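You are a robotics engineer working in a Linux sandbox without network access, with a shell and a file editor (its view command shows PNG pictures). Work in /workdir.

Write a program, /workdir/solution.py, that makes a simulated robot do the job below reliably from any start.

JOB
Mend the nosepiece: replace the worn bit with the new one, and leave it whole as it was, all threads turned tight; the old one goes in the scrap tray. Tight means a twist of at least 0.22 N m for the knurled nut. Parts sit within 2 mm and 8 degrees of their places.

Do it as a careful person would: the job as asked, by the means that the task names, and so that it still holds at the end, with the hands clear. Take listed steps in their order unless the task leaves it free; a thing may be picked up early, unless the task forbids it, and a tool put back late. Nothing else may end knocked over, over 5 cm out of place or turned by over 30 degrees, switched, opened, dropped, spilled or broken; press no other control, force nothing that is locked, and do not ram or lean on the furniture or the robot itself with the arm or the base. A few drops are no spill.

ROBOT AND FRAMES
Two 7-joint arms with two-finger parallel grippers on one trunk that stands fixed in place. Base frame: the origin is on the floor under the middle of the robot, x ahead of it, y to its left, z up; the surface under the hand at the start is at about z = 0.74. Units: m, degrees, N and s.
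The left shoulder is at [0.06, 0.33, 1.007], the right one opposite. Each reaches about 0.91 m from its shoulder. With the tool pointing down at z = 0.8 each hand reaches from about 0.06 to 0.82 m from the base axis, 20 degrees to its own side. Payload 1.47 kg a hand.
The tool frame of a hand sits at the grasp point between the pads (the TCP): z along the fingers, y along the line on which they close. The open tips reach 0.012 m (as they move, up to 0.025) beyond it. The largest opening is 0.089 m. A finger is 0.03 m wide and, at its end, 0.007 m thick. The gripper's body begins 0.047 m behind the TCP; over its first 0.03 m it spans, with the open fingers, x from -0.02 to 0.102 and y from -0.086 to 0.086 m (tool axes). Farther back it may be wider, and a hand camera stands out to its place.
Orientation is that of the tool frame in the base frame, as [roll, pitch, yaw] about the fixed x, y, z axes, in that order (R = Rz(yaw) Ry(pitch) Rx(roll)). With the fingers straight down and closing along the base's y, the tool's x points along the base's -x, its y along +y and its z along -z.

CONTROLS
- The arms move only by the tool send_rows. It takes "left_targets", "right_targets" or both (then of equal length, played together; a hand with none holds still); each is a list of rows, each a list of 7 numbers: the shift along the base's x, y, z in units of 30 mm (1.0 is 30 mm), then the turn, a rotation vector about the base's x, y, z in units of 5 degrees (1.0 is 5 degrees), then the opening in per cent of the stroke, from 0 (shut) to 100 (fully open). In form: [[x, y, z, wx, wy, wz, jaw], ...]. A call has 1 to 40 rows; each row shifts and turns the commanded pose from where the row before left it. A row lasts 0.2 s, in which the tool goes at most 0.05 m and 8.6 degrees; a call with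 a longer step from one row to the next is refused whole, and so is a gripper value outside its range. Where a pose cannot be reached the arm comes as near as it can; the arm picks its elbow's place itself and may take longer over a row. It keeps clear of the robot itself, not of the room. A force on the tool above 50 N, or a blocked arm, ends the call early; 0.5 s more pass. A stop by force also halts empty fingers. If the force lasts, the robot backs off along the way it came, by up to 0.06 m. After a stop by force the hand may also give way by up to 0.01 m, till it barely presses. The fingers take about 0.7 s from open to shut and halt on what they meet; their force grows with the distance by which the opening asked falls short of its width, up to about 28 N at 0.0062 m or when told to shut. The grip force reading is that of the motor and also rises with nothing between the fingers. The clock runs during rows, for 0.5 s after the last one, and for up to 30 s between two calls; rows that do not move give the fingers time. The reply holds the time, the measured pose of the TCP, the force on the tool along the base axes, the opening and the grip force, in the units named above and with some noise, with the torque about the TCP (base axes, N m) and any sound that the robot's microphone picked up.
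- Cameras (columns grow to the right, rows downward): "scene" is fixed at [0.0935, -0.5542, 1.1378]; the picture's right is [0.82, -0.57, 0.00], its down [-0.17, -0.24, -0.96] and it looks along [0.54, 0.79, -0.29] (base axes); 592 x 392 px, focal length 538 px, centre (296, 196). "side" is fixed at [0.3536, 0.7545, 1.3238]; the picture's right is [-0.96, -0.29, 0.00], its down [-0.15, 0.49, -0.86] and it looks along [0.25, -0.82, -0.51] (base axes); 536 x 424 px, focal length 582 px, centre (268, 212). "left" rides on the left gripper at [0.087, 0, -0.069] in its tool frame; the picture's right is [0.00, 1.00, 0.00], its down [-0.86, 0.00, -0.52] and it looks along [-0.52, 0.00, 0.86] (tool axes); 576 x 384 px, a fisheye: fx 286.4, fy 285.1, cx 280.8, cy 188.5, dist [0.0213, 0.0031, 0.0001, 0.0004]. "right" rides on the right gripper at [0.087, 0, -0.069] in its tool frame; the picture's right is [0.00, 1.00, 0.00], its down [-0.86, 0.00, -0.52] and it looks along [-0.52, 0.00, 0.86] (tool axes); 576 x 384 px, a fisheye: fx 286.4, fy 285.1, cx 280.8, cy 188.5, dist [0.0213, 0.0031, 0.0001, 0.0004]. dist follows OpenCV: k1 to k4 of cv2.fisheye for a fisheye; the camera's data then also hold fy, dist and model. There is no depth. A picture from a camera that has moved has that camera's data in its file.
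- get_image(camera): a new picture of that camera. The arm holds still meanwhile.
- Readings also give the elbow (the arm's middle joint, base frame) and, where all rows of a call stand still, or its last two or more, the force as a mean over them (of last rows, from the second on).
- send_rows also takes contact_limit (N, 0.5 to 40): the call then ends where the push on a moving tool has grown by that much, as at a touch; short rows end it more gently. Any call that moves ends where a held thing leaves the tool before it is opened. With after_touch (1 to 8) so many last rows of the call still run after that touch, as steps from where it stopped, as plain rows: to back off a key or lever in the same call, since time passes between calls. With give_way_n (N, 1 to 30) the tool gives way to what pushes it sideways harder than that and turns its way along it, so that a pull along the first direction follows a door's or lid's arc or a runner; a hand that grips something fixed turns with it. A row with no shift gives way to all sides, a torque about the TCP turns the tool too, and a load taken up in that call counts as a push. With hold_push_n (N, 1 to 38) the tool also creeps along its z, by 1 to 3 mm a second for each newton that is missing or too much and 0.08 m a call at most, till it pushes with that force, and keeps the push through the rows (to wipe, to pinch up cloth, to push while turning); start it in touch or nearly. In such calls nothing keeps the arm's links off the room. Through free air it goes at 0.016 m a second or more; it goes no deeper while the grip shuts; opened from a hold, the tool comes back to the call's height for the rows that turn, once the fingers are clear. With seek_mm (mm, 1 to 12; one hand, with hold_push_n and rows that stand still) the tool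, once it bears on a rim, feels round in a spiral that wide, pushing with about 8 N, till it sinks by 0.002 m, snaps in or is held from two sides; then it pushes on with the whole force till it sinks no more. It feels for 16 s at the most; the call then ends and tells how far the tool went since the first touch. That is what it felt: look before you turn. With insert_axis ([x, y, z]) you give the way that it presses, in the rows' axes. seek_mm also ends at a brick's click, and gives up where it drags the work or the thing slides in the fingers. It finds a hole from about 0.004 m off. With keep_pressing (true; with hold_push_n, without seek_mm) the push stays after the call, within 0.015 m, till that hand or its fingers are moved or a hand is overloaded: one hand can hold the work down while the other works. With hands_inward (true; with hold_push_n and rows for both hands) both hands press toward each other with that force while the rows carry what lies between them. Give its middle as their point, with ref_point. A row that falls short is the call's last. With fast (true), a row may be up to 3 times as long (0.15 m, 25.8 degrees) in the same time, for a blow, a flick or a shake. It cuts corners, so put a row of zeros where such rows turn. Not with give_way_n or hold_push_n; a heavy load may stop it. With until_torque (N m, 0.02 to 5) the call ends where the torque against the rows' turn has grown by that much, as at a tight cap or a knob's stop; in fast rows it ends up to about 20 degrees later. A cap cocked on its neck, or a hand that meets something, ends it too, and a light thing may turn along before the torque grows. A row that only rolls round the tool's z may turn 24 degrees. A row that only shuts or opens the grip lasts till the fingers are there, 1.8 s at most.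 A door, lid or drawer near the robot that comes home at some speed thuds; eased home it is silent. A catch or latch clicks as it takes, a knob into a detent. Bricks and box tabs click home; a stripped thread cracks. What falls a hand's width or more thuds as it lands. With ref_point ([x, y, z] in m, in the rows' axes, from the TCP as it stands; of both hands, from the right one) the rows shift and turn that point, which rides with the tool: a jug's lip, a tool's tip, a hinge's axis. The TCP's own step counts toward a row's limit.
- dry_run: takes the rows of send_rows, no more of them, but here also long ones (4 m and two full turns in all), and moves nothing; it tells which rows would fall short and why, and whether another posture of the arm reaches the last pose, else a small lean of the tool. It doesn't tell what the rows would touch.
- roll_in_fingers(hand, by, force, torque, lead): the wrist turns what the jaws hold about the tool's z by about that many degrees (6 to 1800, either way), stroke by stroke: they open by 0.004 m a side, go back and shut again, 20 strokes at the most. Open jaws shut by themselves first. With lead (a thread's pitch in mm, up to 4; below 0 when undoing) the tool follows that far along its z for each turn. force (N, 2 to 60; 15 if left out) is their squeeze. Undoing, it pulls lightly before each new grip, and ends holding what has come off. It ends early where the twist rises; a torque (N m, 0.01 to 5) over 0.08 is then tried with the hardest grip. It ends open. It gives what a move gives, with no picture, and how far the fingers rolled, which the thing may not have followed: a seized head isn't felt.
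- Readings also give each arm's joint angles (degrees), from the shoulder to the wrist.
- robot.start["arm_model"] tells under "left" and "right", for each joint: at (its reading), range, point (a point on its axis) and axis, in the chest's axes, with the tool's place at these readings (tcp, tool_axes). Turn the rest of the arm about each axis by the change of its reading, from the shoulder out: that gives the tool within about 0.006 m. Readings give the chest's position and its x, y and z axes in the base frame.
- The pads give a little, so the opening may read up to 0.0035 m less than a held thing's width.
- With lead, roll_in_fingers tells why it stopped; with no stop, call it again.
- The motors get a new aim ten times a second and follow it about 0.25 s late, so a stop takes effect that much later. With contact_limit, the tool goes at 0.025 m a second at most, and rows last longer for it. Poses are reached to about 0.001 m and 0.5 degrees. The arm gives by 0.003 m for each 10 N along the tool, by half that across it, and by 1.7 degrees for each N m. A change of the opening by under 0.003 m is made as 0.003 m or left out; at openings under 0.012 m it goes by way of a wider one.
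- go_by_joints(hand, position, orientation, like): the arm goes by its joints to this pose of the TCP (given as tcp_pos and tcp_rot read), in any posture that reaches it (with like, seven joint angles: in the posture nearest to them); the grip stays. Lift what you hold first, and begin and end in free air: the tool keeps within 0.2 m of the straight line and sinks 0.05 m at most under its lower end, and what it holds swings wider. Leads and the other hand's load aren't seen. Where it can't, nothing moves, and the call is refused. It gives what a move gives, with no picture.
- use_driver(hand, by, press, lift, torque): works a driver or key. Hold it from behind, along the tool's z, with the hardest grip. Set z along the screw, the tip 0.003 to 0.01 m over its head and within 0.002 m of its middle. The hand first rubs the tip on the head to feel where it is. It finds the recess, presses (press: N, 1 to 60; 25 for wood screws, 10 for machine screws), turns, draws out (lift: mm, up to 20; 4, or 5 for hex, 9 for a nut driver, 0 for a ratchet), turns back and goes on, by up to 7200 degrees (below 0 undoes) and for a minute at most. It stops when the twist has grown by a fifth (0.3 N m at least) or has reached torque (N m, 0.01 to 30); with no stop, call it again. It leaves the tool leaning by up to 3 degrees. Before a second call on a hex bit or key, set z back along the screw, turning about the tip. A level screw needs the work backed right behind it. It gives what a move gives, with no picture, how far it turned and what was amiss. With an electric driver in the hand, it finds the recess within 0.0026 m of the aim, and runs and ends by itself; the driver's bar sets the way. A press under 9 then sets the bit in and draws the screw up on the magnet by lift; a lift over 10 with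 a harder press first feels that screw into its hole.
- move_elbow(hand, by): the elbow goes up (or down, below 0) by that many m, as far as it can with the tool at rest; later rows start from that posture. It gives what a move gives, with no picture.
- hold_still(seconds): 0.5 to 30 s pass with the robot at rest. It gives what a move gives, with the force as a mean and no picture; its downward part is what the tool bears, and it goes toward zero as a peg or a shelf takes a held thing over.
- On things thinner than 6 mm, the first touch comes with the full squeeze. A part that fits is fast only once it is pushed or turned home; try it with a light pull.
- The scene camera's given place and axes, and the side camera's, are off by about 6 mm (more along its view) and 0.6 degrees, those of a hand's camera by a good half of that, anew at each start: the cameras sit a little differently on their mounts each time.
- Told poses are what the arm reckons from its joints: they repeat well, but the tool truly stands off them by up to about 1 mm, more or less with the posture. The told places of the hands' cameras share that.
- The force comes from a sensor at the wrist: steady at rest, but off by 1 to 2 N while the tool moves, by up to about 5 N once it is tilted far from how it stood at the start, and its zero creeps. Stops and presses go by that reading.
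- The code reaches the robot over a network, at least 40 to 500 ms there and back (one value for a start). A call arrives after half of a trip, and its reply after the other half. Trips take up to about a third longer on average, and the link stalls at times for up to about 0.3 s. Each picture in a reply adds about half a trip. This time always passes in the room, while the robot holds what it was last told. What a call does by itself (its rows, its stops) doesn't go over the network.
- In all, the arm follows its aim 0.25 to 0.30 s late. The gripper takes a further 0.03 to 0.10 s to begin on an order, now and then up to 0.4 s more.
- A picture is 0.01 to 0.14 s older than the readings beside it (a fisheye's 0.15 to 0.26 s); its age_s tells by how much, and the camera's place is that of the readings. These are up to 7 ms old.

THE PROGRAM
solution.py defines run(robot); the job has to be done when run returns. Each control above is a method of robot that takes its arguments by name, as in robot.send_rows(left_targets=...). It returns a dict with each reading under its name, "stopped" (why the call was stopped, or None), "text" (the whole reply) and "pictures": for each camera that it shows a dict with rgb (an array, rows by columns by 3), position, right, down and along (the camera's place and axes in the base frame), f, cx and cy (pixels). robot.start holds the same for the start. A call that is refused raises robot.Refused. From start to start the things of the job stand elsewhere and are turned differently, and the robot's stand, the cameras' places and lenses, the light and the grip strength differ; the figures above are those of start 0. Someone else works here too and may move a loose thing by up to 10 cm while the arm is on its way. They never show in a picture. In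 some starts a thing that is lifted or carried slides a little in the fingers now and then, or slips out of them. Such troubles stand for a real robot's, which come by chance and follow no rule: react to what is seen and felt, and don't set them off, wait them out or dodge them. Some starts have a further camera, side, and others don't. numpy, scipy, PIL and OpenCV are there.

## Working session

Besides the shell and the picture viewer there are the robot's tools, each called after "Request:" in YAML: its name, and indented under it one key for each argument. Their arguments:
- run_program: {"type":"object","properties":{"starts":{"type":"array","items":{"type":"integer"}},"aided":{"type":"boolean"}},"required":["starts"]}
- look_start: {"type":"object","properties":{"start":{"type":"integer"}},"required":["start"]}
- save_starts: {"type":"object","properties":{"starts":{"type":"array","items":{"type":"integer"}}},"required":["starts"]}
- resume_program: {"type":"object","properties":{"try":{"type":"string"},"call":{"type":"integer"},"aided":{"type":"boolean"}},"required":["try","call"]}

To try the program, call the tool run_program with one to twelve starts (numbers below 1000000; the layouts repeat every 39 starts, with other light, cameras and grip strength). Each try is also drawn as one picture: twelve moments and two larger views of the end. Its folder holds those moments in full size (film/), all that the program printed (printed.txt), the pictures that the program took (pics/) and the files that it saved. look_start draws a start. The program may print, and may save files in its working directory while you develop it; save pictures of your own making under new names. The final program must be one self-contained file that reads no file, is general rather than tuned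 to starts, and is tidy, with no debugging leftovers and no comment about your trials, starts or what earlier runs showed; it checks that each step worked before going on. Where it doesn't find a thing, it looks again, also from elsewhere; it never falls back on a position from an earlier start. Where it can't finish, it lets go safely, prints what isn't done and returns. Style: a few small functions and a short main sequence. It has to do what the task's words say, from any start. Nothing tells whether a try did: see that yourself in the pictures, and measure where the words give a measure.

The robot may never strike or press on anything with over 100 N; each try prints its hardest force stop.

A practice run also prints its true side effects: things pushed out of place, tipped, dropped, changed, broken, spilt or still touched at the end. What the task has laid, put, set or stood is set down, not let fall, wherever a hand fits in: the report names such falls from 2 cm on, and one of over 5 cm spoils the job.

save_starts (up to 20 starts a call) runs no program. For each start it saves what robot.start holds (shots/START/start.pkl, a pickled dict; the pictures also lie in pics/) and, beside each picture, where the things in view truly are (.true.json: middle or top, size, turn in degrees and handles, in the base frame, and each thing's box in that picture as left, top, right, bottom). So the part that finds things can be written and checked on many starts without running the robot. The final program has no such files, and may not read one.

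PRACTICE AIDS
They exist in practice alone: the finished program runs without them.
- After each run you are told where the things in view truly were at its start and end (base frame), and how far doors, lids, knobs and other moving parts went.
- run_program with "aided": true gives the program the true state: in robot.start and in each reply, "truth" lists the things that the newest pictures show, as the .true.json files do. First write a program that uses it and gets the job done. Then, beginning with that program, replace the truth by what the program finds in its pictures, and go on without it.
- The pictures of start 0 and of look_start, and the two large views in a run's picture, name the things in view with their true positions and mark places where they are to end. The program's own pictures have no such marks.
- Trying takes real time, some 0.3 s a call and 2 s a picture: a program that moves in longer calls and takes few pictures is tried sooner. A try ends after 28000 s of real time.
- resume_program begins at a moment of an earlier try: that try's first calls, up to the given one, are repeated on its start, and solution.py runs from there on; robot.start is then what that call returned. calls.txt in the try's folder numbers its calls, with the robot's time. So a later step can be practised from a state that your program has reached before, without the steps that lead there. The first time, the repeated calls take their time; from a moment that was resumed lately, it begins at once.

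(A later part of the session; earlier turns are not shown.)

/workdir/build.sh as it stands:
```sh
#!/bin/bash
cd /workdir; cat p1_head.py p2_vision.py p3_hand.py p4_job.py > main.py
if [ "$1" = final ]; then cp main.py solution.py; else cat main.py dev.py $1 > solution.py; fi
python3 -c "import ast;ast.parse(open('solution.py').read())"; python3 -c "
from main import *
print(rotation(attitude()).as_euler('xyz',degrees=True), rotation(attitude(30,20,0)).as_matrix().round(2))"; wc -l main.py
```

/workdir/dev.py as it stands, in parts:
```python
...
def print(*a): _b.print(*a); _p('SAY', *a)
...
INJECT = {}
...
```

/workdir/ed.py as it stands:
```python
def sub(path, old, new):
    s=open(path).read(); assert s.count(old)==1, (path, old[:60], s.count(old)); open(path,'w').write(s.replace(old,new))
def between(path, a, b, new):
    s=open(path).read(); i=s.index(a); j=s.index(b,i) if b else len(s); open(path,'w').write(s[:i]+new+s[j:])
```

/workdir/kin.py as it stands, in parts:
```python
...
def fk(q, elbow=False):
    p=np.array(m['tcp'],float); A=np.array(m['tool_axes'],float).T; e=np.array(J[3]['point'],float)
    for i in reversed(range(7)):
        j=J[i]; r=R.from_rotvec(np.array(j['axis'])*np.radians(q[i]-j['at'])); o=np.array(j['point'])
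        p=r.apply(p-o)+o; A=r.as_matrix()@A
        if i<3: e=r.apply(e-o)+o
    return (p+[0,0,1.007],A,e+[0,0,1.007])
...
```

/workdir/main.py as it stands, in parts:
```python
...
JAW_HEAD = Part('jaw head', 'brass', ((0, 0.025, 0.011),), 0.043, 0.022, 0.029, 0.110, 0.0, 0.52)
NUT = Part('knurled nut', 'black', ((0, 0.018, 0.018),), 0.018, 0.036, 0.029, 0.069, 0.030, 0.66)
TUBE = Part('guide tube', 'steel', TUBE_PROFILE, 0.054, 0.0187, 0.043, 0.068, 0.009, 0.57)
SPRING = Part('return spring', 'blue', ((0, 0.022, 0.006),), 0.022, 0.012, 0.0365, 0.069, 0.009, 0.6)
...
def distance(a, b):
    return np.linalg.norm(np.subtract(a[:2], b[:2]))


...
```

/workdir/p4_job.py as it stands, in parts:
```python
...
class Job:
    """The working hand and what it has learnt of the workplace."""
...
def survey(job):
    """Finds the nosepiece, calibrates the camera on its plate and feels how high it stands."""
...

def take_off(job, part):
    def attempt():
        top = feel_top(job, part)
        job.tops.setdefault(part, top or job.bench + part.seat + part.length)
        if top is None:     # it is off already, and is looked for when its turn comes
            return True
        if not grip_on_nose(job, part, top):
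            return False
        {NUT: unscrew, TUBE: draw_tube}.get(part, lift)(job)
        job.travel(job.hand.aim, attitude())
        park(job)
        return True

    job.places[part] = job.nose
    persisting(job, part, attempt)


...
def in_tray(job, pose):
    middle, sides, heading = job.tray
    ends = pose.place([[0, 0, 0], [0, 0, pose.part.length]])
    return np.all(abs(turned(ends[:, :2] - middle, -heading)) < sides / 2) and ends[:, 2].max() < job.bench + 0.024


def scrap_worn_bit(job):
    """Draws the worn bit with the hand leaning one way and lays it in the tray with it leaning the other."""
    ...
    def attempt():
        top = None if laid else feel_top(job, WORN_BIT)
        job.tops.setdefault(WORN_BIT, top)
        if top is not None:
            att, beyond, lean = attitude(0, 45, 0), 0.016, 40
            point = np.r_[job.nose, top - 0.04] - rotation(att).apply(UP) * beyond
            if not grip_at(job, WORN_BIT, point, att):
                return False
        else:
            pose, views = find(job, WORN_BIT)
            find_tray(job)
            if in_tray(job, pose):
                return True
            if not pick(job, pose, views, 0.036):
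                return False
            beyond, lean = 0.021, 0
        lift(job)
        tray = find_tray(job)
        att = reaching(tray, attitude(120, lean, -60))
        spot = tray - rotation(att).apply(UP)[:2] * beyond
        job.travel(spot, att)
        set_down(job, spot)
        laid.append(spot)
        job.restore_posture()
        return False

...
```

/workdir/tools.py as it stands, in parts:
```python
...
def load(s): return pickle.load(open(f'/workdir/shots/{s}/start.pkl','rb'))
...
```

Request:
run_program:
  starts: [1,39,41,42,43,44,49,52]
  aided: true

```text
start 1: the program ran to its end; ended at 1514 s after 816 calls; force stops 0; side effects: nose bit worn was dropped, not set down; nose guide was dropped, not set down; nose nut was dropped, not set down; nose jaws was dropped, not set down; picture: runs/036_start1/film.png
truly, at the start (base frame, m): new bit middle [0.671, -0.155, 0.789], turned -91.0 degrees; guide tube middle [0.633, 0.005, 0.835], turned -90.0 degrees; knurled nut middle [0.633, 0.005, 0.814], turned -90.0 degrees; jaw head middle [0.641, 0.005, 0.872], turned -90.0 degrees; scrap tray top [0.543, -0.195, 0.744], turned -90.0 degrees; scrap tray middle [0.543, -0.195, 0.754], turned -90.0 degrees; kitting board middle [0.633, 0.195, 0.748], turned -90.0 degrees; kitting board middle [0.67, -0.18, 0.749], turned -91.0 degrees
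truly, at the end (base frame, m): new bit middle [0.633, 0.005, 0.837], turned 60.0 degrees; guide tube middle [0.633, 0.005, 0.835], turned 114.0 degrees; knurled nut middle [0.633, 0.005, 0.814], turned -121.0 degrees; jaw head middle [0.641, 0.005, 0.871], turned -89.0 degrees; worn bit middle [0.542, -0.153, 0.748], turned 113.0 degrees; scrap tray top [0.542, -0.192, 0.744], turned -91.0 degrees; kitting board middle [0.633, 0.195, 0.748], turned -90.0 degrees
Trying again: the jaw head slipped.
Trying again: the knurled nut slipped.
Trying again: the guide tube slipped.
Trying again: the return spring slipped.
Trying again: the worn bit slipped.
Trying again: the new bit slipped.
Trying again: the new bit slipped.
Trying again: the return spring slipped.
Trying again: the guide tube slipped.
Trying again: the knurled nut slipped.
The nut is tightened with 0.36 N m.
The nosepiece is mended and the worn bit lies in the scrap tray.

start 39: the program ran to its end; ended at 1105 s after 552 calls; force stops 0; side effects: none; picture: runs/036_start39/film.png
truly, at the start (base frame, m): new bit middle [0.672, -0.038, 0.789], turned -97.0 degrees; guide tube middle [0.633, 0.105, 0.835], turned -90.0 degrees; knurled nut middle [0.633, 0.105, 0.814], turned -90.0 degrees; jaw head middle [0.641, 0.105, 0.872], turned -90.0 degrees; scrap tray top [0.543, -0.095, 0.744], turned -90.0 degrees; kitting board middle [0.633, 0.295, 0.748], turned -90.0 degrees; scrap tray middle [0.543, -0.095, 0.754], turned -90.0 degrees; kitting board middle [0.669, -0.063, 0.749], turned -97.0 degrees; leaflet middle [0.841, 0.182, 0.873], turned -85.0 degrees
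truly, at the end (base frame, m): new bit middle [0.633, 0.105, 0.837], turned -87.0 degrees; guide tube middle [0.633, 0.105, 0.835], turned -73.0 degrees; knurled nut middle [0.633, 0.105, 0.814], turned 31.0 degrees; jaw head middle [0.641, 0.105, 0.871], turned -90.0 degrees; worn bit middle [0.542, -0.093, 0.748], turned 30.0 degrees; scrap tray top [0.543, -0.095, 0.744], turned -90.0 degrees; kitting board middle [0.633, 0.295, 0.748], turned -90.0 degrees; leaflet middle [0.841, 0.182, 0.873], turned -85.0 degrees; scrap tray middle [0.543, -0.095, 0.754], turned -90.0 degrees; kitting board middle [0.67, -0.062, 0.749], turned -97.0 degrees
Trying again: the guide tube slipped.
Trying again: the guide tube slipped.
Trying again: the guide tube slipped.
Trying again: the knurled nut slipped.
The nut is tightened with 0.43 N m.
The nosepiece is mended and the worn bit lies in the scrap tray.

start 41: the program ran to its end; ended at 949 s after 507 calls; force stops 0; side effects: none; picture: runs/036_start41/film.png
truly, at the start (base frame, m): new bit middle [0.667, 0.014, 0.789], turned -97.0 degrees; guide tube middle [0.633, 0.155, 0.835], turned -90.0 degrees; knurled nut middle [0.633, 0.155, 0.814], turned -90.0 degrees; jaw head middle [0.641, 0.155, 0.872], turned -90.0 degrees; scrap tray top [0.543, -0.045, 0.744], turned -90.0 degrees; scrap tray middle [0.543, -0.045, 0.754], turned -90.0 degrees; kitting board middle [0.633, 0.345, 0.748], turned -90.0 degrees; kitting board middle [0.664, -0.011, 0.749], turned -97.0 degrees
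truly, at the end (base frame, m): new bit middle [0.633, 0.155, 0.837], turned -85.0 degrees; guide tube middle [0.633, 0.155, 0.835], turned 17.0 degrees; knurled nut middle [0.633, 0.155, 0.814], turned -114.0 degrees; jaw head middle [0.641, 0.155, 0.871], turned -93.0 degrees; worn bit middle [0.544, -0.042, 0.748], turned 30.0 degrees; scrap tray top [0.543, -0.045, 0.744], turned -90.0 degrees; kitting board middle [0.633, 0.345, 0.748], turned -90.0 degrees; scrap tray middle [0.543, -0.045, 0.754], turned -90.0 degrees; kitting board middle [0.664, -0.01, 0.749], turned -97.0 degrees; leaflet middle [0.823, 0.107, 0.873], turned -89.0 degrees
Trying again: the guide tube slipped.
Trying again: the knurled nut slipped.
Trying again: the knurled nut slipped.
The nut is tightened with 0.38 N m.
The nosepiece is mended and the worn bit lies in the scrap tray.

start 42: the program ran to its end; ended at 1377 s after 701 calls; force stops 0; side effects: none; picture: runs/036_start42/film.png
truly, at the start (base frame, m): new bit middle [0.757, 0.037, 0.789], turned -80.0 degrees; guide tube middle [0.633, 0.055, 0.835], turned -90.0 degrees; knurled nut middle [0.633, 0.055, 0.814], turned -90.0 degrees; jaw head middle [0.641, 0.055, 0.872], turned -90.0 degrees; scrap tray top [0.543, -0.145, 0.744], turned -90.0 degrees; scrap tray middle [0.543, -0.145, 0.754], turned -90.0 degrees
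truly, at the end (base frame, m): new bit middle [0.633, 0.055, 0.837], turned 84.0 degrees; guide tube middle [0.633, 0.054, 0.835], turned -91.0 degrees; knurled nut middle [0.633, 0.055, 0.814], turned -123.0 degrees; jaw head middle [0.641, 0.054, 0.871], turned -90.0 degrees; worn bit middle [0.542, -0.144, 0.748], turned 30.0 degrees; scrap tray top [0.543, -0.145, 0.744], turned -90.0 degrees; kitting board middle [0.633, 0.245, 0.748], turned -90.0 degrees; kitting board middle [0.762, 0.014, 0.749], turned -80.0 degrees
Trying again: the knurled nut slipped.
Trying again: the guide tube slipped.
Trying again: the new bit slipped.
Trying again: the guide tube slipped.
Trying again: the knurled nut slipped.
The nut is tightened with 0.38 N m.
The nosepiece is mended and the worn bit lies in the scrap tray.

start 43: the program ran to its end; ended at 1213 s after 636 calls; force stops 0; side effects: none; picture: runs/036_start43/film.png
truly, at the start (base frame, m): new bit middle [0.666, -0.096, 0.789], turned -66.0 degrees; guide tube middle [0.633, 0.055, 0.835], turned -90.0 degrees; knurled nut middle [0.633, 0.055, 0.814], turned -90.0 degrees; jaw head middle [0.641, 0.055, 0.872], turned -90.0 degrees; scrap tray top [0.543, -0.145, 0.744], turned -90.0 degrees; kitting board middle [0.633, 0.245, 0.748], turned -90.0 degrees; scrap tray middle [0.543, -0.145, 0.754], turned -90.0 degrees
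truly, at the end (base frame, m): new bit middle [0.633, 0.055, 0.837], turned 0.0 degrees; guide tube middle [0.633, 0.055, 0.835], turned -108.0 degrees; knurled nut middle [0.633, 0.055, 0.814], turned -117.0 degrees; jaw head middle [0.641, 0.056, 0.871], turned -88.0 degrees; worn bit middle [0.544, -0.149, 0.748], turned 30.0 degrees; scrap tray top [0.543, -0.145, 0.744], turned -90.0 degrees; kitting board middle [0.633, 0.245, 0.748], turned -90.0 degrees
Trying again: the return spring slipped.
Trying again: the worn bit slipped.
Trying again: the new bit slipped.
Trying again: the return spring slipped.
The nut is tightened with 0.39 N m.
Trying again: the jaw head slipped.
Trying again: the jaw head slipped.
Trying again: the jaw head slipped.
Trying again: the jaw head slipped.
The nosepiece is mended and the worn bit lies in the scrap tray.

start 44: the program ran to its end; ended at 1234 s after 640 calls; force stops 0; side effects: nose jaws was dropped, not set down; nose guide was dropped, not set down; nose nut was dropped, not set down; picture: runs/036_start44/film.png
truly, at the start (base frame, m): new bit middle [0.691, -0.021, 0.789], turned -91.0 degrees; guide tube middle [0.683, 0.105, 0.835], turned -90.0 degrees; knurled nut middle [0.683, 0.105, 0.814], turned -90.0 degrees; jaw head middle [0.691, 0.105, 0.872], turned -90.0 degrees; scrap tray top [0.593, -0.095, 0.744], turned -90.0 degrees; scrap tray middle [0.593, -0.095, 0.754], turned -90.0 degrees; kitting board middle [0.691, -0.046, 0.749], turned -91.0 degrees
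truly, at the end (base frame, m): new bit middle [0.683, 0.105, 0.837], turned -82.0 degrees; guide tube middle [0.683, 0.105, 0.835], turned -131.0 degrees; knurled nut middle [0.683, 0.105, 0.814], turned -110.0 degrees; jaw head middle [0.691, 0.105, 0.871], turned -92.0 degrees; worn bit middle [0.593, -0.092, 0.748], turned 30.0 degrees; scrap tray top [0.593, -0.095, 0.744], turned -90.0 degrees; kitting board middle [0.683, 0.295, 0.748], turned -90.0 degrees; scrap tray middle [0.593, -0.095, 0.754], turned -90.0 degrees; kitting board middle [0.691, -0.045, 0.749], turned -91.0 degrees
Trying again: the jaw head slipped.
Trying again: the knurled nut slipped.
Trying again: the guide tube slipped.
Trying again: the return spring slipped.
Trying again: the guide tube slipped.
Trying again: the knurled nut slipped.
The nut is tightened with 0.37 N m.
Trying again: the jaw head slipped.
The nosepiece is mended and the worn bit lies in the scrap tray.

start 49: the program ran to its end; ended at 978 s after 498 calls; force stops 0; side effects: nose nut was dropped, not set down; nose jaws was dropped, not set down; nose guide was dropped, not set down; picture: runs/036_start49/film.png
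truly, at the start (base frame, m): new bit middle [0.72, 0.086, 0.789], turned -68.0 degrees; guide tube middle [0.683, 0.205, 0.835], turned -90.0 degrees; knurled nut middle [0.683, 0.205, 0.814], turned -90.0 degrees; jaw head middle [0.691, 0.205, 0.872], turned -90.0 degrees; scrap tray top [0.593, 0.005, 0.744], turned -90.0 degrees; scrap tray middle [0.593, 0.005, 0.754], turned -90.0 degrees; kitting board middle [0.729, 0.063, 0.749], turned -68.0 degrees
truly, at the end (base frame, m): new bit middle [0.683, 0.205, 0.837], turned -59.0 degrees; guide tube middle [0.683, 0.205, 0.835], turned -70.0 degrees; knurled nut middle [0.683, 0.205, 0.814], turned -113.0 degrees; jaw head middle [0.691, 0.205, 0.871], turned -90.0 degrees; worn bit middle [0.591, 0.008, 0.748], turned 30.0 degrees; scrap tray top [0.593, 0.005, 0.744], turned -90.0 degrees; kitting board middle [0.683, 0.395, 0.748], turned -90.0 degrees; scrap tray middle [0.593, 0.005, 0.754], turned -90.0 degrees; kitting board middle [0.729, 0.063, 0.749], turned -68.0 degrees
Trying again: the jaw head slipped.
Trying again: the guide tube slipped.
Trying again: the guide tube slipped.
Trying again: the knurled nut slipped.
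The nut is tightened with 0.45 N m.
Trying again: the jaw head slipped.
The nosepiece is mended and the worn bit lies in the scrap tray.

start 52: the program ran to its end; ended at 1045 s after 536 calls; force stops 0; side effects: none; picture: runs/036_start52/film.png
truly, at the start (base frame, m): new bit middle [0.681, -0.046, 0.789], turned -68.0 degrees; guide tube middle [0.633, 0.055, 0.835], turned -90.0 degrees; knurled nut middle [0.633, 0.055, 0.814], turned -90.0 degrees; jaw head middle [0.641, 0.055, 0.872], turned -90.0 degrees; scrap tray top [0.543, -0.145, 0.744], turned -90.0 degrees; scrap tray middle [0.543, -0.145, 0.754], turned -90.0 degrees
truly, at the end (base frame, m): guide tube middle [0.633, 0.055, 0.835], turned -108.0 degrees; knurled nut middle [0.633, 0.055, 0.814], turned -163.0 degrees; jaw head middle [0.641, 0.054, 0.871], turned -91.0 degrees; worn bit middle [0.542, -0.143, 0.748], turned 30.0 degrees; scrap tray top [0.543, -0.145, 0.744], turned -90.0 degrees; kitting board middle [0.633, 0.245, 0.748], turned -90.0 degrees
Trying again: the jaw head slipped.
Trying again: the knurled nut slipped.
The nut is tightened with 0.43 N m.
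Trying again: the jaw head slipped.
The nosepiece is mended and the worn bit lies in the scrap tray.
```

```bash
cd /workdir && for r in 035_start15 036_start1 036_start44 036_start49 036_start39 036_start41 036_start42 036_start43 036_start52 035_start6 035_start7; do echo "== $r: $(awk '/> (take_off|put_on|scrap)/{step=$2} /^INJECT/{$1="";print step,$0} /SAY Trying/{print "!"}' runs/$r/log.txt | sed -E 's/knurled |return |guide //; s/ [0-9]+ [0-9]+ \[/[/; s/take_off/off/; s/put_on/on/' | tr -s ' ' | tr '\n' ' ')"; done; grep -il drop runs/036_start49/* 2>/dev/null; ls runs/036_start49
```

```text
== 035_start15: off jaw head[-0.02 0.032 0.959] ! off tube[-0.13 0.205 0.925] ! scrap_worn_bit worn bit[-0.011 0. 0.912] ! on new bit[-0.195 -0.01 0.886] ! on new bit[-0.19 -0.009 0.873] ! on tube[-0.079 0.126 0.959] ! on nut[-0.082 0.044 0.959] ! on nut[-0.001 -0. 0.93 ] ! on jaw head[-0.207 0.045 0.959] ! 
== 036_start1: off jaw head[-0.131 0.21 0.883] ! off nut[-0.13 0.069 0.921] ! off tube[-0.039 0.042 0.96 ] ! off spring[-0.001 -0. 0.89 ] ! scrap_worn_bit worn bit[-0.091 -0.154 0.959] ! on new bit[ 0.033 -0.156 0.862] ! on new bit[ 0.029 -0.138 0.959] ! on spring[-0.093 0. 0.959] ! on tube[-0.271 -0.026 0.875] ! on nut[ 0. -0.001 0.953] ! 
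== 036_start44: off jaw head[-0.13 0.211 0.94 ] ! off nut[-0.082 0.043 0.959] ! off tube[-0. -0.001 0.931] ! off spring[-0.129 -0.015 0.792] on spring[-0.129 -0.015 0.796] ! on tube[-0.053 0.055 0.958] ! on nut[-0.116 0.063 0.959] ! on jaw head[-0.184 0.144 0.959] ! 
== 036_start49: off jaw head[-0.12 0.194 0.96 ] ! on tube[-0.13 0.14 0.826] ! on tube[-0.132 0.14 0.912] ! on nut[-0. 0. 0.945] ! on jaw head[-0.249 -0.02 0.888] ! 
== 036_start39: on tube[-0.052 0.056 0.959] ! on tube[-0.054 0.047 0.902] ! ! on nut[-0.114 0.062 0.959] ! 
== 036_start41: off tube[-0.001 0. 0.891] ! on nut[-0.065 0.034 0.959] ! on nut[-0.25 -0.02 0.932] ! 
== 036_start42: off nut[-0.032 0.018 0.959] ! off tube[-0.052 0.056 0.959] ! on new bit[ 0.12 -0.014 0.809] on new bit[-0.067 0.019 0.958] ! on tube[0.001 0. 0.936] ! on nut[-0.108 0.045 0.958] ! 
== 036_start43: ! scrap_worn_bit worn bit[-0.096 -0.191 0.812] ! on new bit[ 0.015 -0.091 0.959] ! on spring[-0.155 -0.021 0.959] ! on jaw head[-0.06 0.097 0.96 ] ! ! on jaw head[-0.178 0.038 0.96 ] ! ! 
== 036_start52: off jaw head[-0.02 0.032 0.959] ! ! on jaw head[-0.214 -0.005 0.959] ! 
== 035_start6: off jaw head[-0.13 0.211 0.847] ! on tube[-0.13 0.139 0.857] ! on tube[-0.129 0.138 0.827] ! on jaw head[-0.129 0.208 0.782] ! ! ! 
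== 035_start7: off tube[-0. -0. 0.862] on new bit[ 0.019 -0.159 0.94 ] ! on new bit[-0.006 0.02 0.9 ] ! on spring[-0.157 -0.082 0.797] ! on jaw head[-0.05 0.081 0.959] ! on jaw head[-0.245 -0.029 0.939] ! 
calls.txt
film
film.png
finds.pkl
log.txt
pics
printed.txt
solution.py
```

```bash
cd /workdir && cat > e3.py <<'EOF'
from ed import *
sub('p4_job.py',"""            if in_tray(job, pose):
                return True
            if not pick""","""            if in_tray(job, pose) and (laid or len(job.misses) > 2):    # one that fell in is laid in anew
                return True
            laid.clear()
            if not pick""")
EOF
python3 e3.py && cat > s_worn.py <<'EOF'

def SETUP():
    INJECT.update({'worn bit': 1}); _S['rate'] = 50
_inject0 = _inject
def _inject(job, k):
    if job.tray is None or distance(job.hand.pos, job.tray[0]) > 0.03 or np.array(k['left_targets'])[:, 2].sum() > -1: return k
    return _inject0(job, k)
def _run(robot):
    job = Job(robot); survey(job)
    for part in (JAW_HEAD, NUT, TUBE, SPRING): take_off(job, part)
    try: scrap_worn_bit(job)
    except Trouble as e: print(e)
EOF
./build.sh s_worn.py
```

```text
[1.80000000e+02 1.27222187e-14 1.80000000e+02] [[-0.81 -0.47  0.34]
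 [-0.5   0.87  0.  ]
 [-0.3  -0.17 -0.94]]
1203 main.py
```

Request:
run_program:
  starts: [40,45,47,48]
  aided: true

```text
start 40: the program ran to its end; ended at 604 s after 280 calls; force stops 0; side effects: nose bit worn was dropped, not set down; picture: runs/037_start40/film.png
truly, at the start (base frame, m): new bit middle [0.671, -0.155, 0.789], turned -91.0 degrees; guide tube middle [0.633, 0.005, 0.835], turned -90.0 degrees; knurled nut middle [0.633, 0.005, 0.814], turned -90.0 degrees; jaw head middle [0.641, 0.005, 0.872], turned -90.0 degrees; scrap tray top [0.543, -0.195, 0.744], turned -90.0 degrees; kitting board middle [0.633, 0.195, 0.748], turned -90.0 degrees; scrap tray middle [0.543, -0.195, 0.754], turned -90.0 degrees
truly, at the end (base frame, m): new bit middle [0.671, -0.155, 0.789], turned -91.0 degrees; return spring middle [0.503, 0.005, 0.751], turned -88.0 degrees; guide tube middle [0.503, 0.145, 0.767], turned -90.0 degrees; knurled nut middle [0.503, 0.075, 0.749], turned -92.0 degrees; jaw head middle [0.511, 0.215, 0.761], turned -88.0 degrees; worn bit middle [0.549, -0.2, 0.748], turned -153.0 degrees; scrap tray top [0.543, -0.195, 0.744], turned -90.0 degrees; scrap tray middle [0.543, -0.195, 0.754], turned -90.0 degrees; kitting board middle [0.67, -0.18, 0.749], turned -91.0 degrees; leaflet middle [0.839, -0.003, 0.873], turned -89.0 degrees
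Trying again: the worn bit slipped.

start 45: the program ran to its end; ended at 447 s after 248 calls; force stops 0; side effects: nose bit worn was dropped, not set down; picture: runs/037_start45/film.png
truly, at the start (base frame, m): new bit middle [0.646, 0.041, 0.789], turned -80.0 degrees; guide tube middle [0.633, 0.155, 0.835], turned -90.0 degrees; knurled nut middle [0.633, 0.155, 0.814], turned -90.0 degrees; jaw head middle [0.641, 0.155, 0.872], turned -90.0 degrees; scrap tray top [0.543, -0.045, 0.744], turned -90.0 degrees; scrap tray middle [0.543, -0.045, 0.754], turned -90.0 degrees; kitting board middle [0.651, 0.016, 0.749], turned -80.0 degrees
truly, at the end (base frame, m): new bit middle [0.646, 0.041, 0.789], turned -80.0 degrees; return spring middle [0.504, 0.154, 0.751], turned -90.0 degrees; guide tube middle [0.503, 0.294, 0.767], turned -85.0 degrees; knurled nut middle [0.502, 0.224, 0.749], turned -88.0 degrees; jaw head middle [0.51, 0.367, 0.761], turned -68.0 degrees; worn bit middle [0.544, -0.048, 0.748], turned -150.0 degrees; scrap tray top [0.543, -0.045, 0.744], turned -90.0 degrees; scrap tray middle [0.543, -0.045, 0.754], turned -90.0 degrees; kitting board middle [0.651, 0.016, 0.749], turned -80.0 degrees; leaflet middle [0.866, 0.046, 0.873], turned -91.0 degrees
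Trying again: the worn bit slipped.

start 47: the program ran to its end; ended at 781 s after 571 calls; force stops 0; side effects: nose scrap was pushed out of place; nose bit worn was dropped, not set down; picture: runs/037_start47/film.png
truly, at the start (base frame, m): new bit middle [0.648, -0.123, 0.789], turned -80.0 degrees; guide tube middle [0.633, 0.005, 0.835], turned -90.0 degrees; knurled nut middle [0.633, 0.005, 0.814], turned -90.0 degrees; jaw head middle [0.641, 0.005, 0.872], turned -90.0 degrees; scrap tray top [0.543, -0.195, 0.744], turned -90.0 degrees; scrap tray middle [0.543, -0.195, 0.754], turned -90.0 degrees; kitting board middle [0.633, 0.195, 0.748], turned -90.0 degrees
truly, at the end (base frame, m): new bit middle [0.648, -0.123, 0.789], turned -80.0 degrees; return spring middle [0.504, 0.005, 0.751], turned -88.0 degrees; guide tube middle [0.503, 0.145, 0.767], turned -91.0 degrees; knurled nut middle [0.502, 0.074, 0.749], turned -76.0 degrees; jaw head middle [0.511, 0.216, 0.761], turned -87.0 degrees; worn bit middle [0.376, -0.07, 0.748], turned -152.0 degrees; scrap tray top [0.373, -0.067, 0.744], turned -87.0 degrees; scrap tray middle [0.373, -0.067, 0.754], turned -87.0 degrees; kitting board middle [0.652, -0.148, 0.749], turned -80.0 degrees; kitting board middle [0.633, 0.195, 0.748], turned -90.0 degrees
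Trying again: the worn bit slipped.

start 48: the program ran to its end; ended at 751 s after 536 calls; force stops 0; side effects: nose bit worn was dropped, not set down; picture: runs/037_start48/film.png
truly, at the start (base frame, m): new bit middle [0.683, -0.049, 0.789], turned -92.0 degrees; guide tube middle [0.633, 0.105, 0.835], turned -90.0 degrees; knurled nut middle [0.633, 0.105, 0.814], turned -90.0 degrees; jaw head middle [0.641, 0.105, 0.872], turned -90.0 degrees; scrap tray top [0.543, -0.095, 0.744], turned -90.0 degrees; scrap tray middle [0.543, -0.095, 0.754], turned -90.0 degrees; kitting board middle [0.683, -0.074, 0.749], turned -92.0 degrees
truly, at the end (base frame, m): new bit middle [0.683, -0.049, 0.789], turned -92.0 degrees; return spring middle [0.503, 0.105, 0.751], turned -90.0 degrees; guide tube middle [0.503, 0.245, 0.767], turned -86.0 degrees; knurled nut middle [0.503, 0.174, 0.749], turned -88.0 degrees; jaw head middle [0.51, 0.317, 0.761], turned -78.0 degrees; worn bit middle [0.551, -0.11, 0.748], turned -150.0 degrees; scrap tray top [0.543, -0.095, 0.744], turned -90.0 degrees; scrap tray middle [0.543, -0.095, 0.754], turned -90.0 degrees; kitting board middle [0.683, -0.074, 0.749], turned -92.0 degrees
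Trying again: the worn bit slipped.
```

```bash
cd /workdir && cat > e3.py <<'EOF'
from ed import *
sub('p4_job.py',"""            if in_tray(job, pose) and (laid or len(job.misses) > 2):    # one that fell in is laid in anew
                return True
            laid.clear()
""","""            if in_tray(job, pose):
                return True
""")
EOF
python3 e3.py; for s in 47 48; do echo == $s; awk '/INJECT/{p=1} p' runs/037_start$s/log.txt | tr -s ' ' | awk '/> close_on/{print; getline; print; next} /LOCATE.* m 0.[4-9]|> bring|< come_down|> set_down|< find_tray|SAY/' | sed -E 's/err \[[^]]*\] [a-z ]*/T/' | cut -c1-140 | head -32; done
```

```text
== 47
SAY Trying again: the worn bit slipped.
LOCATE worn bit 0.2 S m 0.47 [ 0.583 -0.2112 0.751 ] [272. 96. 0.] T[0.585, -0.212, 0.748] y-177.0 t93 @332.5 0.6s
LOCATE worn bit 0.2 - m 0.63 [ 0.4943 -0.0137 0.7825] [ 64. 120. 0.] T[0.585, -0.212, 0.748] y-177.0 t93 @342.0 0.3s
LOCATE worn bit 0.2 - m 0.64 [0.4739 0.0214 0.7825] [321. 120. 0.] T[0.585, -0.212, 0.748] y-177.0 t93 @421.0 0.5s
 < find_tray [ 0.5423 -0.1954] scrap tray [0.543, -0.195, 0.754] y-90.0 t0 @481.0
 > bring_into_the_open worn bit 
 < come_down True 
 > close_on worn bit 0.012832885283134412
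 #344 497.5 1r [0.5806, -0.1927, 0.7831] [92. 6.4 -6.6] F [0.1, 2.5, 4.6] Tz -0.17 op 0.0036 25.4 J 65 70 -45 
 > set_down [ 0.4123 -0.0604]
LOCATE worn bit 0.2 - m 0.52 [ 0.3566 -0.0993 0.748 ] [323. 90. 0.] T[0.362, -0.102, 0.748] y-130.0 t93 @539.0 0.8s
LOCATE worn bit 0.04 - m 0.40 [ 0.3618 -0.1027 0.748 ] [322. 99. 0.] T[0.362, -0.102, 0.748] y-130.0 t93 @547.4 0.7s
LOCATE worn bit 0.2 - m 0.42 [ 0.3372 -0.0839 0.7495] [140. 84. 0.] T[0.362, -0.102, 0.748] y-130.0 t93 @547.4 0.7s
LOCATE worn bit 0.2 - m 0.41 [ 0.3769 -0.1175 0.7469] [315. 100. 0.] T[0.362, -0.102, 0.748] y-130.0 t93 @564.6 0.6s
LOCATE worn bit 0.2 - m 0.64 [ 0.4897 -0.0204 0.7885] [ 65. 123. 0.] T[0.362, -0.102, 0.748] y-130.0 t93 @593.9 0.5s
LOCATE worn bit 0.2 S m 0.51 [ 0.4269 -0.0766 0.7465] [92. 88. 0.] T[0.362, -0.102, 0.748] y-130.0 t93 @622.8 0.7s
LOCATE worn bit 0.2 - m 0.41 [0.4753 0.0826 0.748 ] [-176. 72. 0.] T[0.362, -0.102, 0.748] y-130.0 t93 @660.9 0.5s
LOCATE worn bit 0.2 - m 0.65 [0.4745 0.0217 0.7825] [323. 120. 0.] T[0.362, -0.102, 0.748] y-130.0 t93 @671.7 0.5s
 < find_tray [ 0.4044 -0.0839] scrap tray [0.373, -0.067, 0.754] y-87.0 t0 @725.1
 < come_down True 
 > close_on worn bit 0.005908846518073289
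 #547 738.4 1r [0.3579, -0.0996, 0.7699] [142.1 0. 0.2] F [0.8, 0.2, -0.2] Tz 0.01 op 0.0061 27.7 J 114 57 -69 
 < find_tray [ 0.3732 -0.0672] scrap tray [0.373, -0.067, 0.754] y-87.0 t0 @748.8
 > set_down [ 0.3732 -0.0672]
LOCATE worn bit 0.04 - m 0.62 [ 0.3735 -0.0678 0.7484] [298. 92. 0.] T[0.376, -0.07, 0.748] y-152.0 t93 @777.1 0.5s
 < find_tray [ 0.3721 -0.0675] scrap tray [0.373, -0.067, 0.754] y-87.0 t0 @781.2
== 48
SAY Trying again: the worn bit slipped.
LOCATE worn bit 0.04 S m 0.46 [ 0.5588 -0.1049 0.7538] [481. 111. 0.] T[0.571, -0.126, 0.759] y-149.0 t73 @334.1 0.9s
LOCATE worn bit 0.2 S m 0.52 [ 0.5665 -0.1181 0.7595] [301. 73. 0.] T[0.571, -0.126, 0.759] y-149.0 t73 @334.1 0.5s
LOCATE worn bit 0.2 - m 0.63 [0.4984 0.0961 0.7689] [ 67. 120. 0.] T[0.571, -0.126, 0.759] y-149.0 t73 @354.3 0.4s
LOCATE worn bit 0.2 S m 0.49 [0.8121 0.1741 0.7501] [232. 87. 0.] T[0.571, -0.126, 0.759] y-149.0 t73 @435.0 1.0s
LOCATE worn bit 0.2 - m 0.43 [0.476 0.1199 0.7741] [156. 69. 0.] T[0.571, -0.126, 0.759] y-149.0 t73 @456.9 0.4s
 < find_tray [ 0.5414 -0.095 ] scrap tray [0.543, -0.095, 0.754] y-90.0 t0 @526.5
 < come_down True 
 > close_on worn bit 0.005908846518073359
 #368 539.1 1r [0.5641, -0.1142, 0.7768] [120.6 0. -0.2] F [0.7, -0.1, 5.2] Tz -0.03 op 0.0059 27.8 J -102 -92 82 
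 < find_tray [ 0.5424 -0.095 ] scrap tray [0.543, -0.095, 0.754] y-90.0 t0 @549.1
 > set_down [ 0.5424 -0.095 ]
LOCATE worn bit 0.04 S m 0.53 [ 0.5463 -0.1035 0.7523] [300. 93. 0.] T[0.551, -0.11, 0.748] y-150.0 t93 @576.2 1.0s
LOCATE worn bit 0.2 S m 0.46 [ 0.5375 -0.0889 0.7531] [122. 92. 0.] T[0.551, -0.11, 0.748] y-150.0 t93 @576.2 0.5s
LOCATE worn bit 0.2 - m 0.40 [0.8613 0.6063 0.7497] [86. 95. 0.] T[0.551, -0.11, 0.748] y-150.0 t93 @708.8 0.6s
 < find_tray [ 0.5444 -0.097 ] scrap tray [0.543, -0.095, 0.754] y-90.0 t0 @750.6
```

```bash
cd /workdir && grep -A12 "#342 " runs/037_start47/log.txt | tr -s ' ' | cut -c1-150; echo; python3 - <<'EOF'
import re,glob,collections,numpy as np
W=collections.defaultdict(list)
for f in glob.glob('runs/03[5-7]*/log.txt'):
    L=[l for l in open(f)]
    for i,l in enumerate(L):
        m=re.search(r'> close_on ([a-z ]*) 0',l)
        if m and 'True' in L[i+2] and '#' in L[i+3] and '7r [' in L[i+3]:
            F=lambda s: np.array(eval(re.search(r'F (\[.*?\])',s)[1]))
            prev=[s for s in L[:i] if '#' in s and 'F [' in s and ' 1r [' in s and 'op' in s][-1]
            W[m[1]].append(round(F(prev)[2]-F(L[i+3])[2],1))
for k,v in W.items(): print(k,sorted(v))
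EOF
```

```text
 #342 493.1 1r [0.58, -0.193, 0.7796] [92.2 6.6 -6.6] F [1.1, 0.4, 0.2] Tz -0.02 op 0.0141 0.6 J 66 70 -45 
 #343 494.3 3r contact_limit=2 [0.5799, -0.1931, 0.7794] [92.2 6.5 -6.6] F [0.9, 0.3, 0.0] Tz -0.04 op 0.0145 0.6 J 65 70 -45 ["stopped in row 3 (left
 > close_on worn bit 0.012832885283134412
 #344 497.5 1r [0.5806, -0.1927, 0.7831] [92. 6.4 -6.6] F [0.1, 2.5, 4.6] Tz -0.17 op 0.0036 25.4 J 65 70 -45 
 < close_on True 
 #345 499.5 7r [0.5795, -0.1936, 0.8046] [92.2 6.6 -6.6] F [0.4, -0.4, -1.7] Tz -0.01 op 0.0027 24.8 J 66 68 -46 
 #346 503.3 16r [0.5798, -0.1939, 0.9602] [92.2 9.9 -9.9] F [0.4, 0.1, -1.3] Tz -0.03 op 0.0027 25.1 J 66 56 -49 
 > free_spot [0.4123 0.0546]
 #347 506.9 15r [0.4111, 0.0542, 0.96] [ 92. 10.1 -10.1] F [0.6, 0.1, -1.2] Tz -0.02 op 0.0027 25.3 J 153 26 -120 
 #348 507.7 1r [0.4111, 0.0543, 0.9598] [ 92.1 10.2 -10.1] F [0.5, -0.2, -1.4] Tz -0.01 op 0.0027 25.3 J 153 26 -120 
 < free_spot [ 0.4123 -0.0604] 
 > set_down [ 0.4123 -0.0604]
 #350 509.6 6r [0.4119, -0.0601, 0.9603] [ 92.1 10.2 -10.1] F [0.1, 0.4, -1.6] Tz -0.02 op 0.0027 25.0 J 130 19 -87 
```

```bash
cd /workdir && python3 - <<'EOF'
import re,glob,collections,numpy as np
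W=collections.defaultdict(list)
for f in glob.glob('runs/03[3-7]*/log.txt'):
    L=[l for l in open(f)]
    for i,l in enumerate(L[:-5]):
        m=re.search(r'> close_on ([a-z]+ [a-z]+)',l)
        if m and 'True' in L[i+2] and re.search(r'#\d+ \S+ 7r ',L[i+3]):
            F=lambda s: np.array(eval(re.search(r'F (\[.*?\])',s)[1]))
            prev=[s for s in L[:i] if re.search(r'#\d+ \S+ 1r ',s)][-1]
            W[m[1]].append(float(round(F(prev)[2]-F(L[i+3])[2],1)))
for k,v in W.items(): print(k,sorted(collections.Counter(v).items()))
EOF
```

```text
jaw head [(0.0, 1), (0.3, 2), (0.4, 12), (0.5, 11), (0.6, 10), (0.7, 13), (0.8, 6), (0.9, 2), (1.0, 2)]
return spring [(-0.3, 1), (-0.2, 3), (-0.1, 9), (0.0, 8), (0.1, 10), (0.2, 13), (0.3, 10), (0.4, 3), (0.5, 1), (0.6, 1), (0.7, 2)]
worn bit [(-0.5, 1), (-0.2, 1), (-0.1, 3), (0.0, 2), (0.1, 5), (0.2, 6), (0.3, 6), (0.4, 3), (0.5, 11), (0.6, 4), (0.7, 6), (0.8, 1), (0.9, 2), (1.1, 1), (1.3, 1), (1.9, 1)]
new bit [(-0.3, 2), (0.0, 1), (0.1, 7), (0.2, 2), (0.3, 5), (0.4, 4), (0.5, 6), (0.6, 6), (0.7, 5), (0.8, 1), (1.0, 1), (1.2, 1)]
guide tube [(0.3, 2), (0.5, 4), (0.6, 8), (0.7, 7), (0.8, 5), (0.9, 3), (1.0, 2), (1.2, 2)]
knurled nut [(0.3, 1), (0.4, 3), (0.5, 2), (0.6, 5), (0.7, 8), (0.8, 2), (0.9, 6)]
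```

```bash
cd /workdir && cat kin.py | head -40; python3 - <<'EOF'
import re,glob,numpy as np,pickle
from scipy.spatial.transform import Rotation as R
s=pickle.load(open('shots/0/start.pkl','rb')); m=s['arm_model']['left']; print(type(m), m.keys() if hasattr(m,'keys') else '')
J=m['joints']
def elbow(q):
    p=np.array(J[3]['point'],float)
    for j,a in list(zip(J,q))[::-1]:
        c=np.array(j['point']); p=c+R.from_rotvec(np.array(j['axis'])*np.radians(a-j['at'])).apply(p-c)
    return p+[0,0,1.007]
print(elbow([85.7,-41.7,-44.1]))
for f in sorted(glob.glob('runs/03[5-7]*/log.txt')):
    Q={tuple(map(int,x)) for x in re.findall(r' J (-?\d+) (-?\d+) (-?\d+)',open(f).read())}
    E=[(elbow(q),q) for q in Q]; lo=min(E,key=lambda e:e[0][2]); ri=min(E,key=lambda e:e[0][1])
    print(f[5:-8],lo[0].round(2),lo[1],'| most right',ri[0].round(2),ri[1])
EOF
```

```text
import pickle, numpy as np
from scipy.spatial.transform import Rotation as R
from scipy.optimize import least_squares
np.set_printoptions(suppress=True, precision=3, linewidth=200)
def model(s): return pickle.load(open(f'shots/{s}/start.pkl','rb'))['arm_model']['left']
m=model(0)
J=[{k:m[k][i] for k in ('at','range','point','axis')} for i in range(7)]
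def fk(q, elbow=False):
    p=np.array(m['tcp'],float); A=np.array(m['tool_axes'],float).T; e=np.array(J[3]['point'],float)
    for i in reversed(range(7)):
        j=J[i]; r=R.from_rotvec(np.array(j['axis'])*np.radians(q[i]-j['at'])); o=np.array(j['point'])
        p=r.apply(p-o)+o; A=r.as_matrix()@A
        if i<3: e=r.apply(e-o)+o
    return (p+[0,0,1.007],A,e+[0,0,1.007])
def ik(p,rot,like):
    f=lambda q: np.r_[(fk(q)[0]-p)*1000, (R.from_matrix(fk(q)[1])*rot.inv()).as_rotvec(degrees=True)*5,(q-like)*0.01]
    return least_squares(f,np.array(like,float)).x
if __name__=='__main__':
    for j in J: print(j)
    import main as M
    for s in range(8): print(model(s)['at'])
    for like in ([20,25,0,99,0,70,-155],[0,25,20,99,0,70,-155],[139,-24,-99,98,-24,78,-135]):
      for p in ([0.52,0.1,1.02],[0.45,0.1,1.05]):
        q=ik(np.array(p),M.rotation(M.attitude()),like); print(p,q,fk(q)[2])
    a=np.array([175.2, -64.2, -91.1, 75.0, -65.7, 91.1, -96.2]); b=ik(np.array([0.45,0.1,1.05]),M.rotation(M.attitude()),[20,25,0,99,0,70,-155])
    for a in (a,np.array([139,-24,-99,98,-24,78,-135]),np.array([85.7, -41.7, -44.1, 112.0, -28.1, 99.2, -135.0])):
        print([np.round(fk(a+(b-a)*t)[0],2).tolist() for t in np.linspace(0,1,7)])
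<class 'dict'> dict_keys(['at', 'range', 'point', 'axis', 'slides', 'tcp', 'tool_axes'])Traceback (most recent call last):
  File "<stdin>", line 4, in <module>
KeyError: 'joints'
```

```bash
cd /workdir && cat > elb.py <<'EOF'
import re,glob,sys,numpy as np
from kin import fk
for f in sorted(glob.glob(f'runs/{sys.argv[1]}*/log.txt')):
    Q={tuple(map(int,x)) for x in re.findall(r' J (-?\d+) (-?\d+) (-?\d+)',open(f).read())}
    E=[(fk([*q,0,0,0,0])[2],q) for q in Q]; lo=min(E,key=lambda e:e[0][2]); ri=min(E,key=lambda e:e[0][1])
    print(f[5:-8],lo[0].round(2),lo[1],'| most right',ri[0].round(2),ri[1])
EOF
python3 elb.py '03[5-7]'
```

```text
035_start0 [0.24 0.15 1.17] (51, 49, -32) | most right [0.24 0.15 1.17] (51, 49, -32)
035_start1 [0.2  0.07 0.99] (-109, -99, 53) | most right [0.03 0.03 1.02] (-75, -89, 81)
035_start15 [0.32 0.2  1.09] (31, 65, -22) | most right [0.24 0.14 1.15] (52, 52, -30)
035_start16 [0.27 0.16 1.13] (35, 56, 15) | most right [0.24 0.14 1.15] (54, 54, -37)
035_start6 [0.27 0.19 1.16] (41, 51, -38) | most right [0.22 0.17 1.2 ] (54, 41, -37)
035_start7 [0.21 0.56 0.89] (113, -114, -89) | most right [0.28 0.15 1.09] (42, 65, -17)
036_start1 [0.17 0.6  1.08] (104, -83, -51) | most right [0.21 0.11 1.14] (60, 55, -22)
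036_start39 [0.22 0.57 1.07] (114, -72, -119) | most right [0.22 0.13 1.16] (63, 54, -60)
036_start41 [0.1  0.62 0.93] (89, -100, -118) | most right [0.21 0.17 1.2 ] (55, 41, -38)
036_start42 [-0.08  0.58  1.09] (52, -80, -55) | most right [0.1  0.07 1.15] (90, 54, -43)
036_start43 [0.27 0.16 1.14] (46, 56, -41) | most right [0.24 0.14 1.15] (52, 52, -31)
036_start44 [0.2  0.1  1.14] (70, 60, -66) | most right [0.2  0.1  1.14] (70, 60, -66)
036_start49 [0.3  0.23 1.15] (28, 52, -23) | most right [0.25 0.18 1.18] (45, 46, -36)
036_start52 [0.24 0.14 1.15] (52, 53, -31) | most right [0.24 0.14 1.15] (53, 53, -33)
037_start40 [0.23 0.1  1.09] (57, 65, -19) | most right [0.23 0.1  1.09] (57, 65, -19)
037_start45 [0.17 0.08 1.13] (76, 59, -54) | most right [0.17 0.08 1.13] (76, 59, -54)
037_start47 [0.2  0.59 1.04] (110, -90, -51) | most right [0.09 0.06 1.12] (93, 71, -112)
037_start48 [0.14 0.04 0.99] (-95, -94, 81) | most right [0.11 0.04 1.  ] (-92, -98, 46)
```

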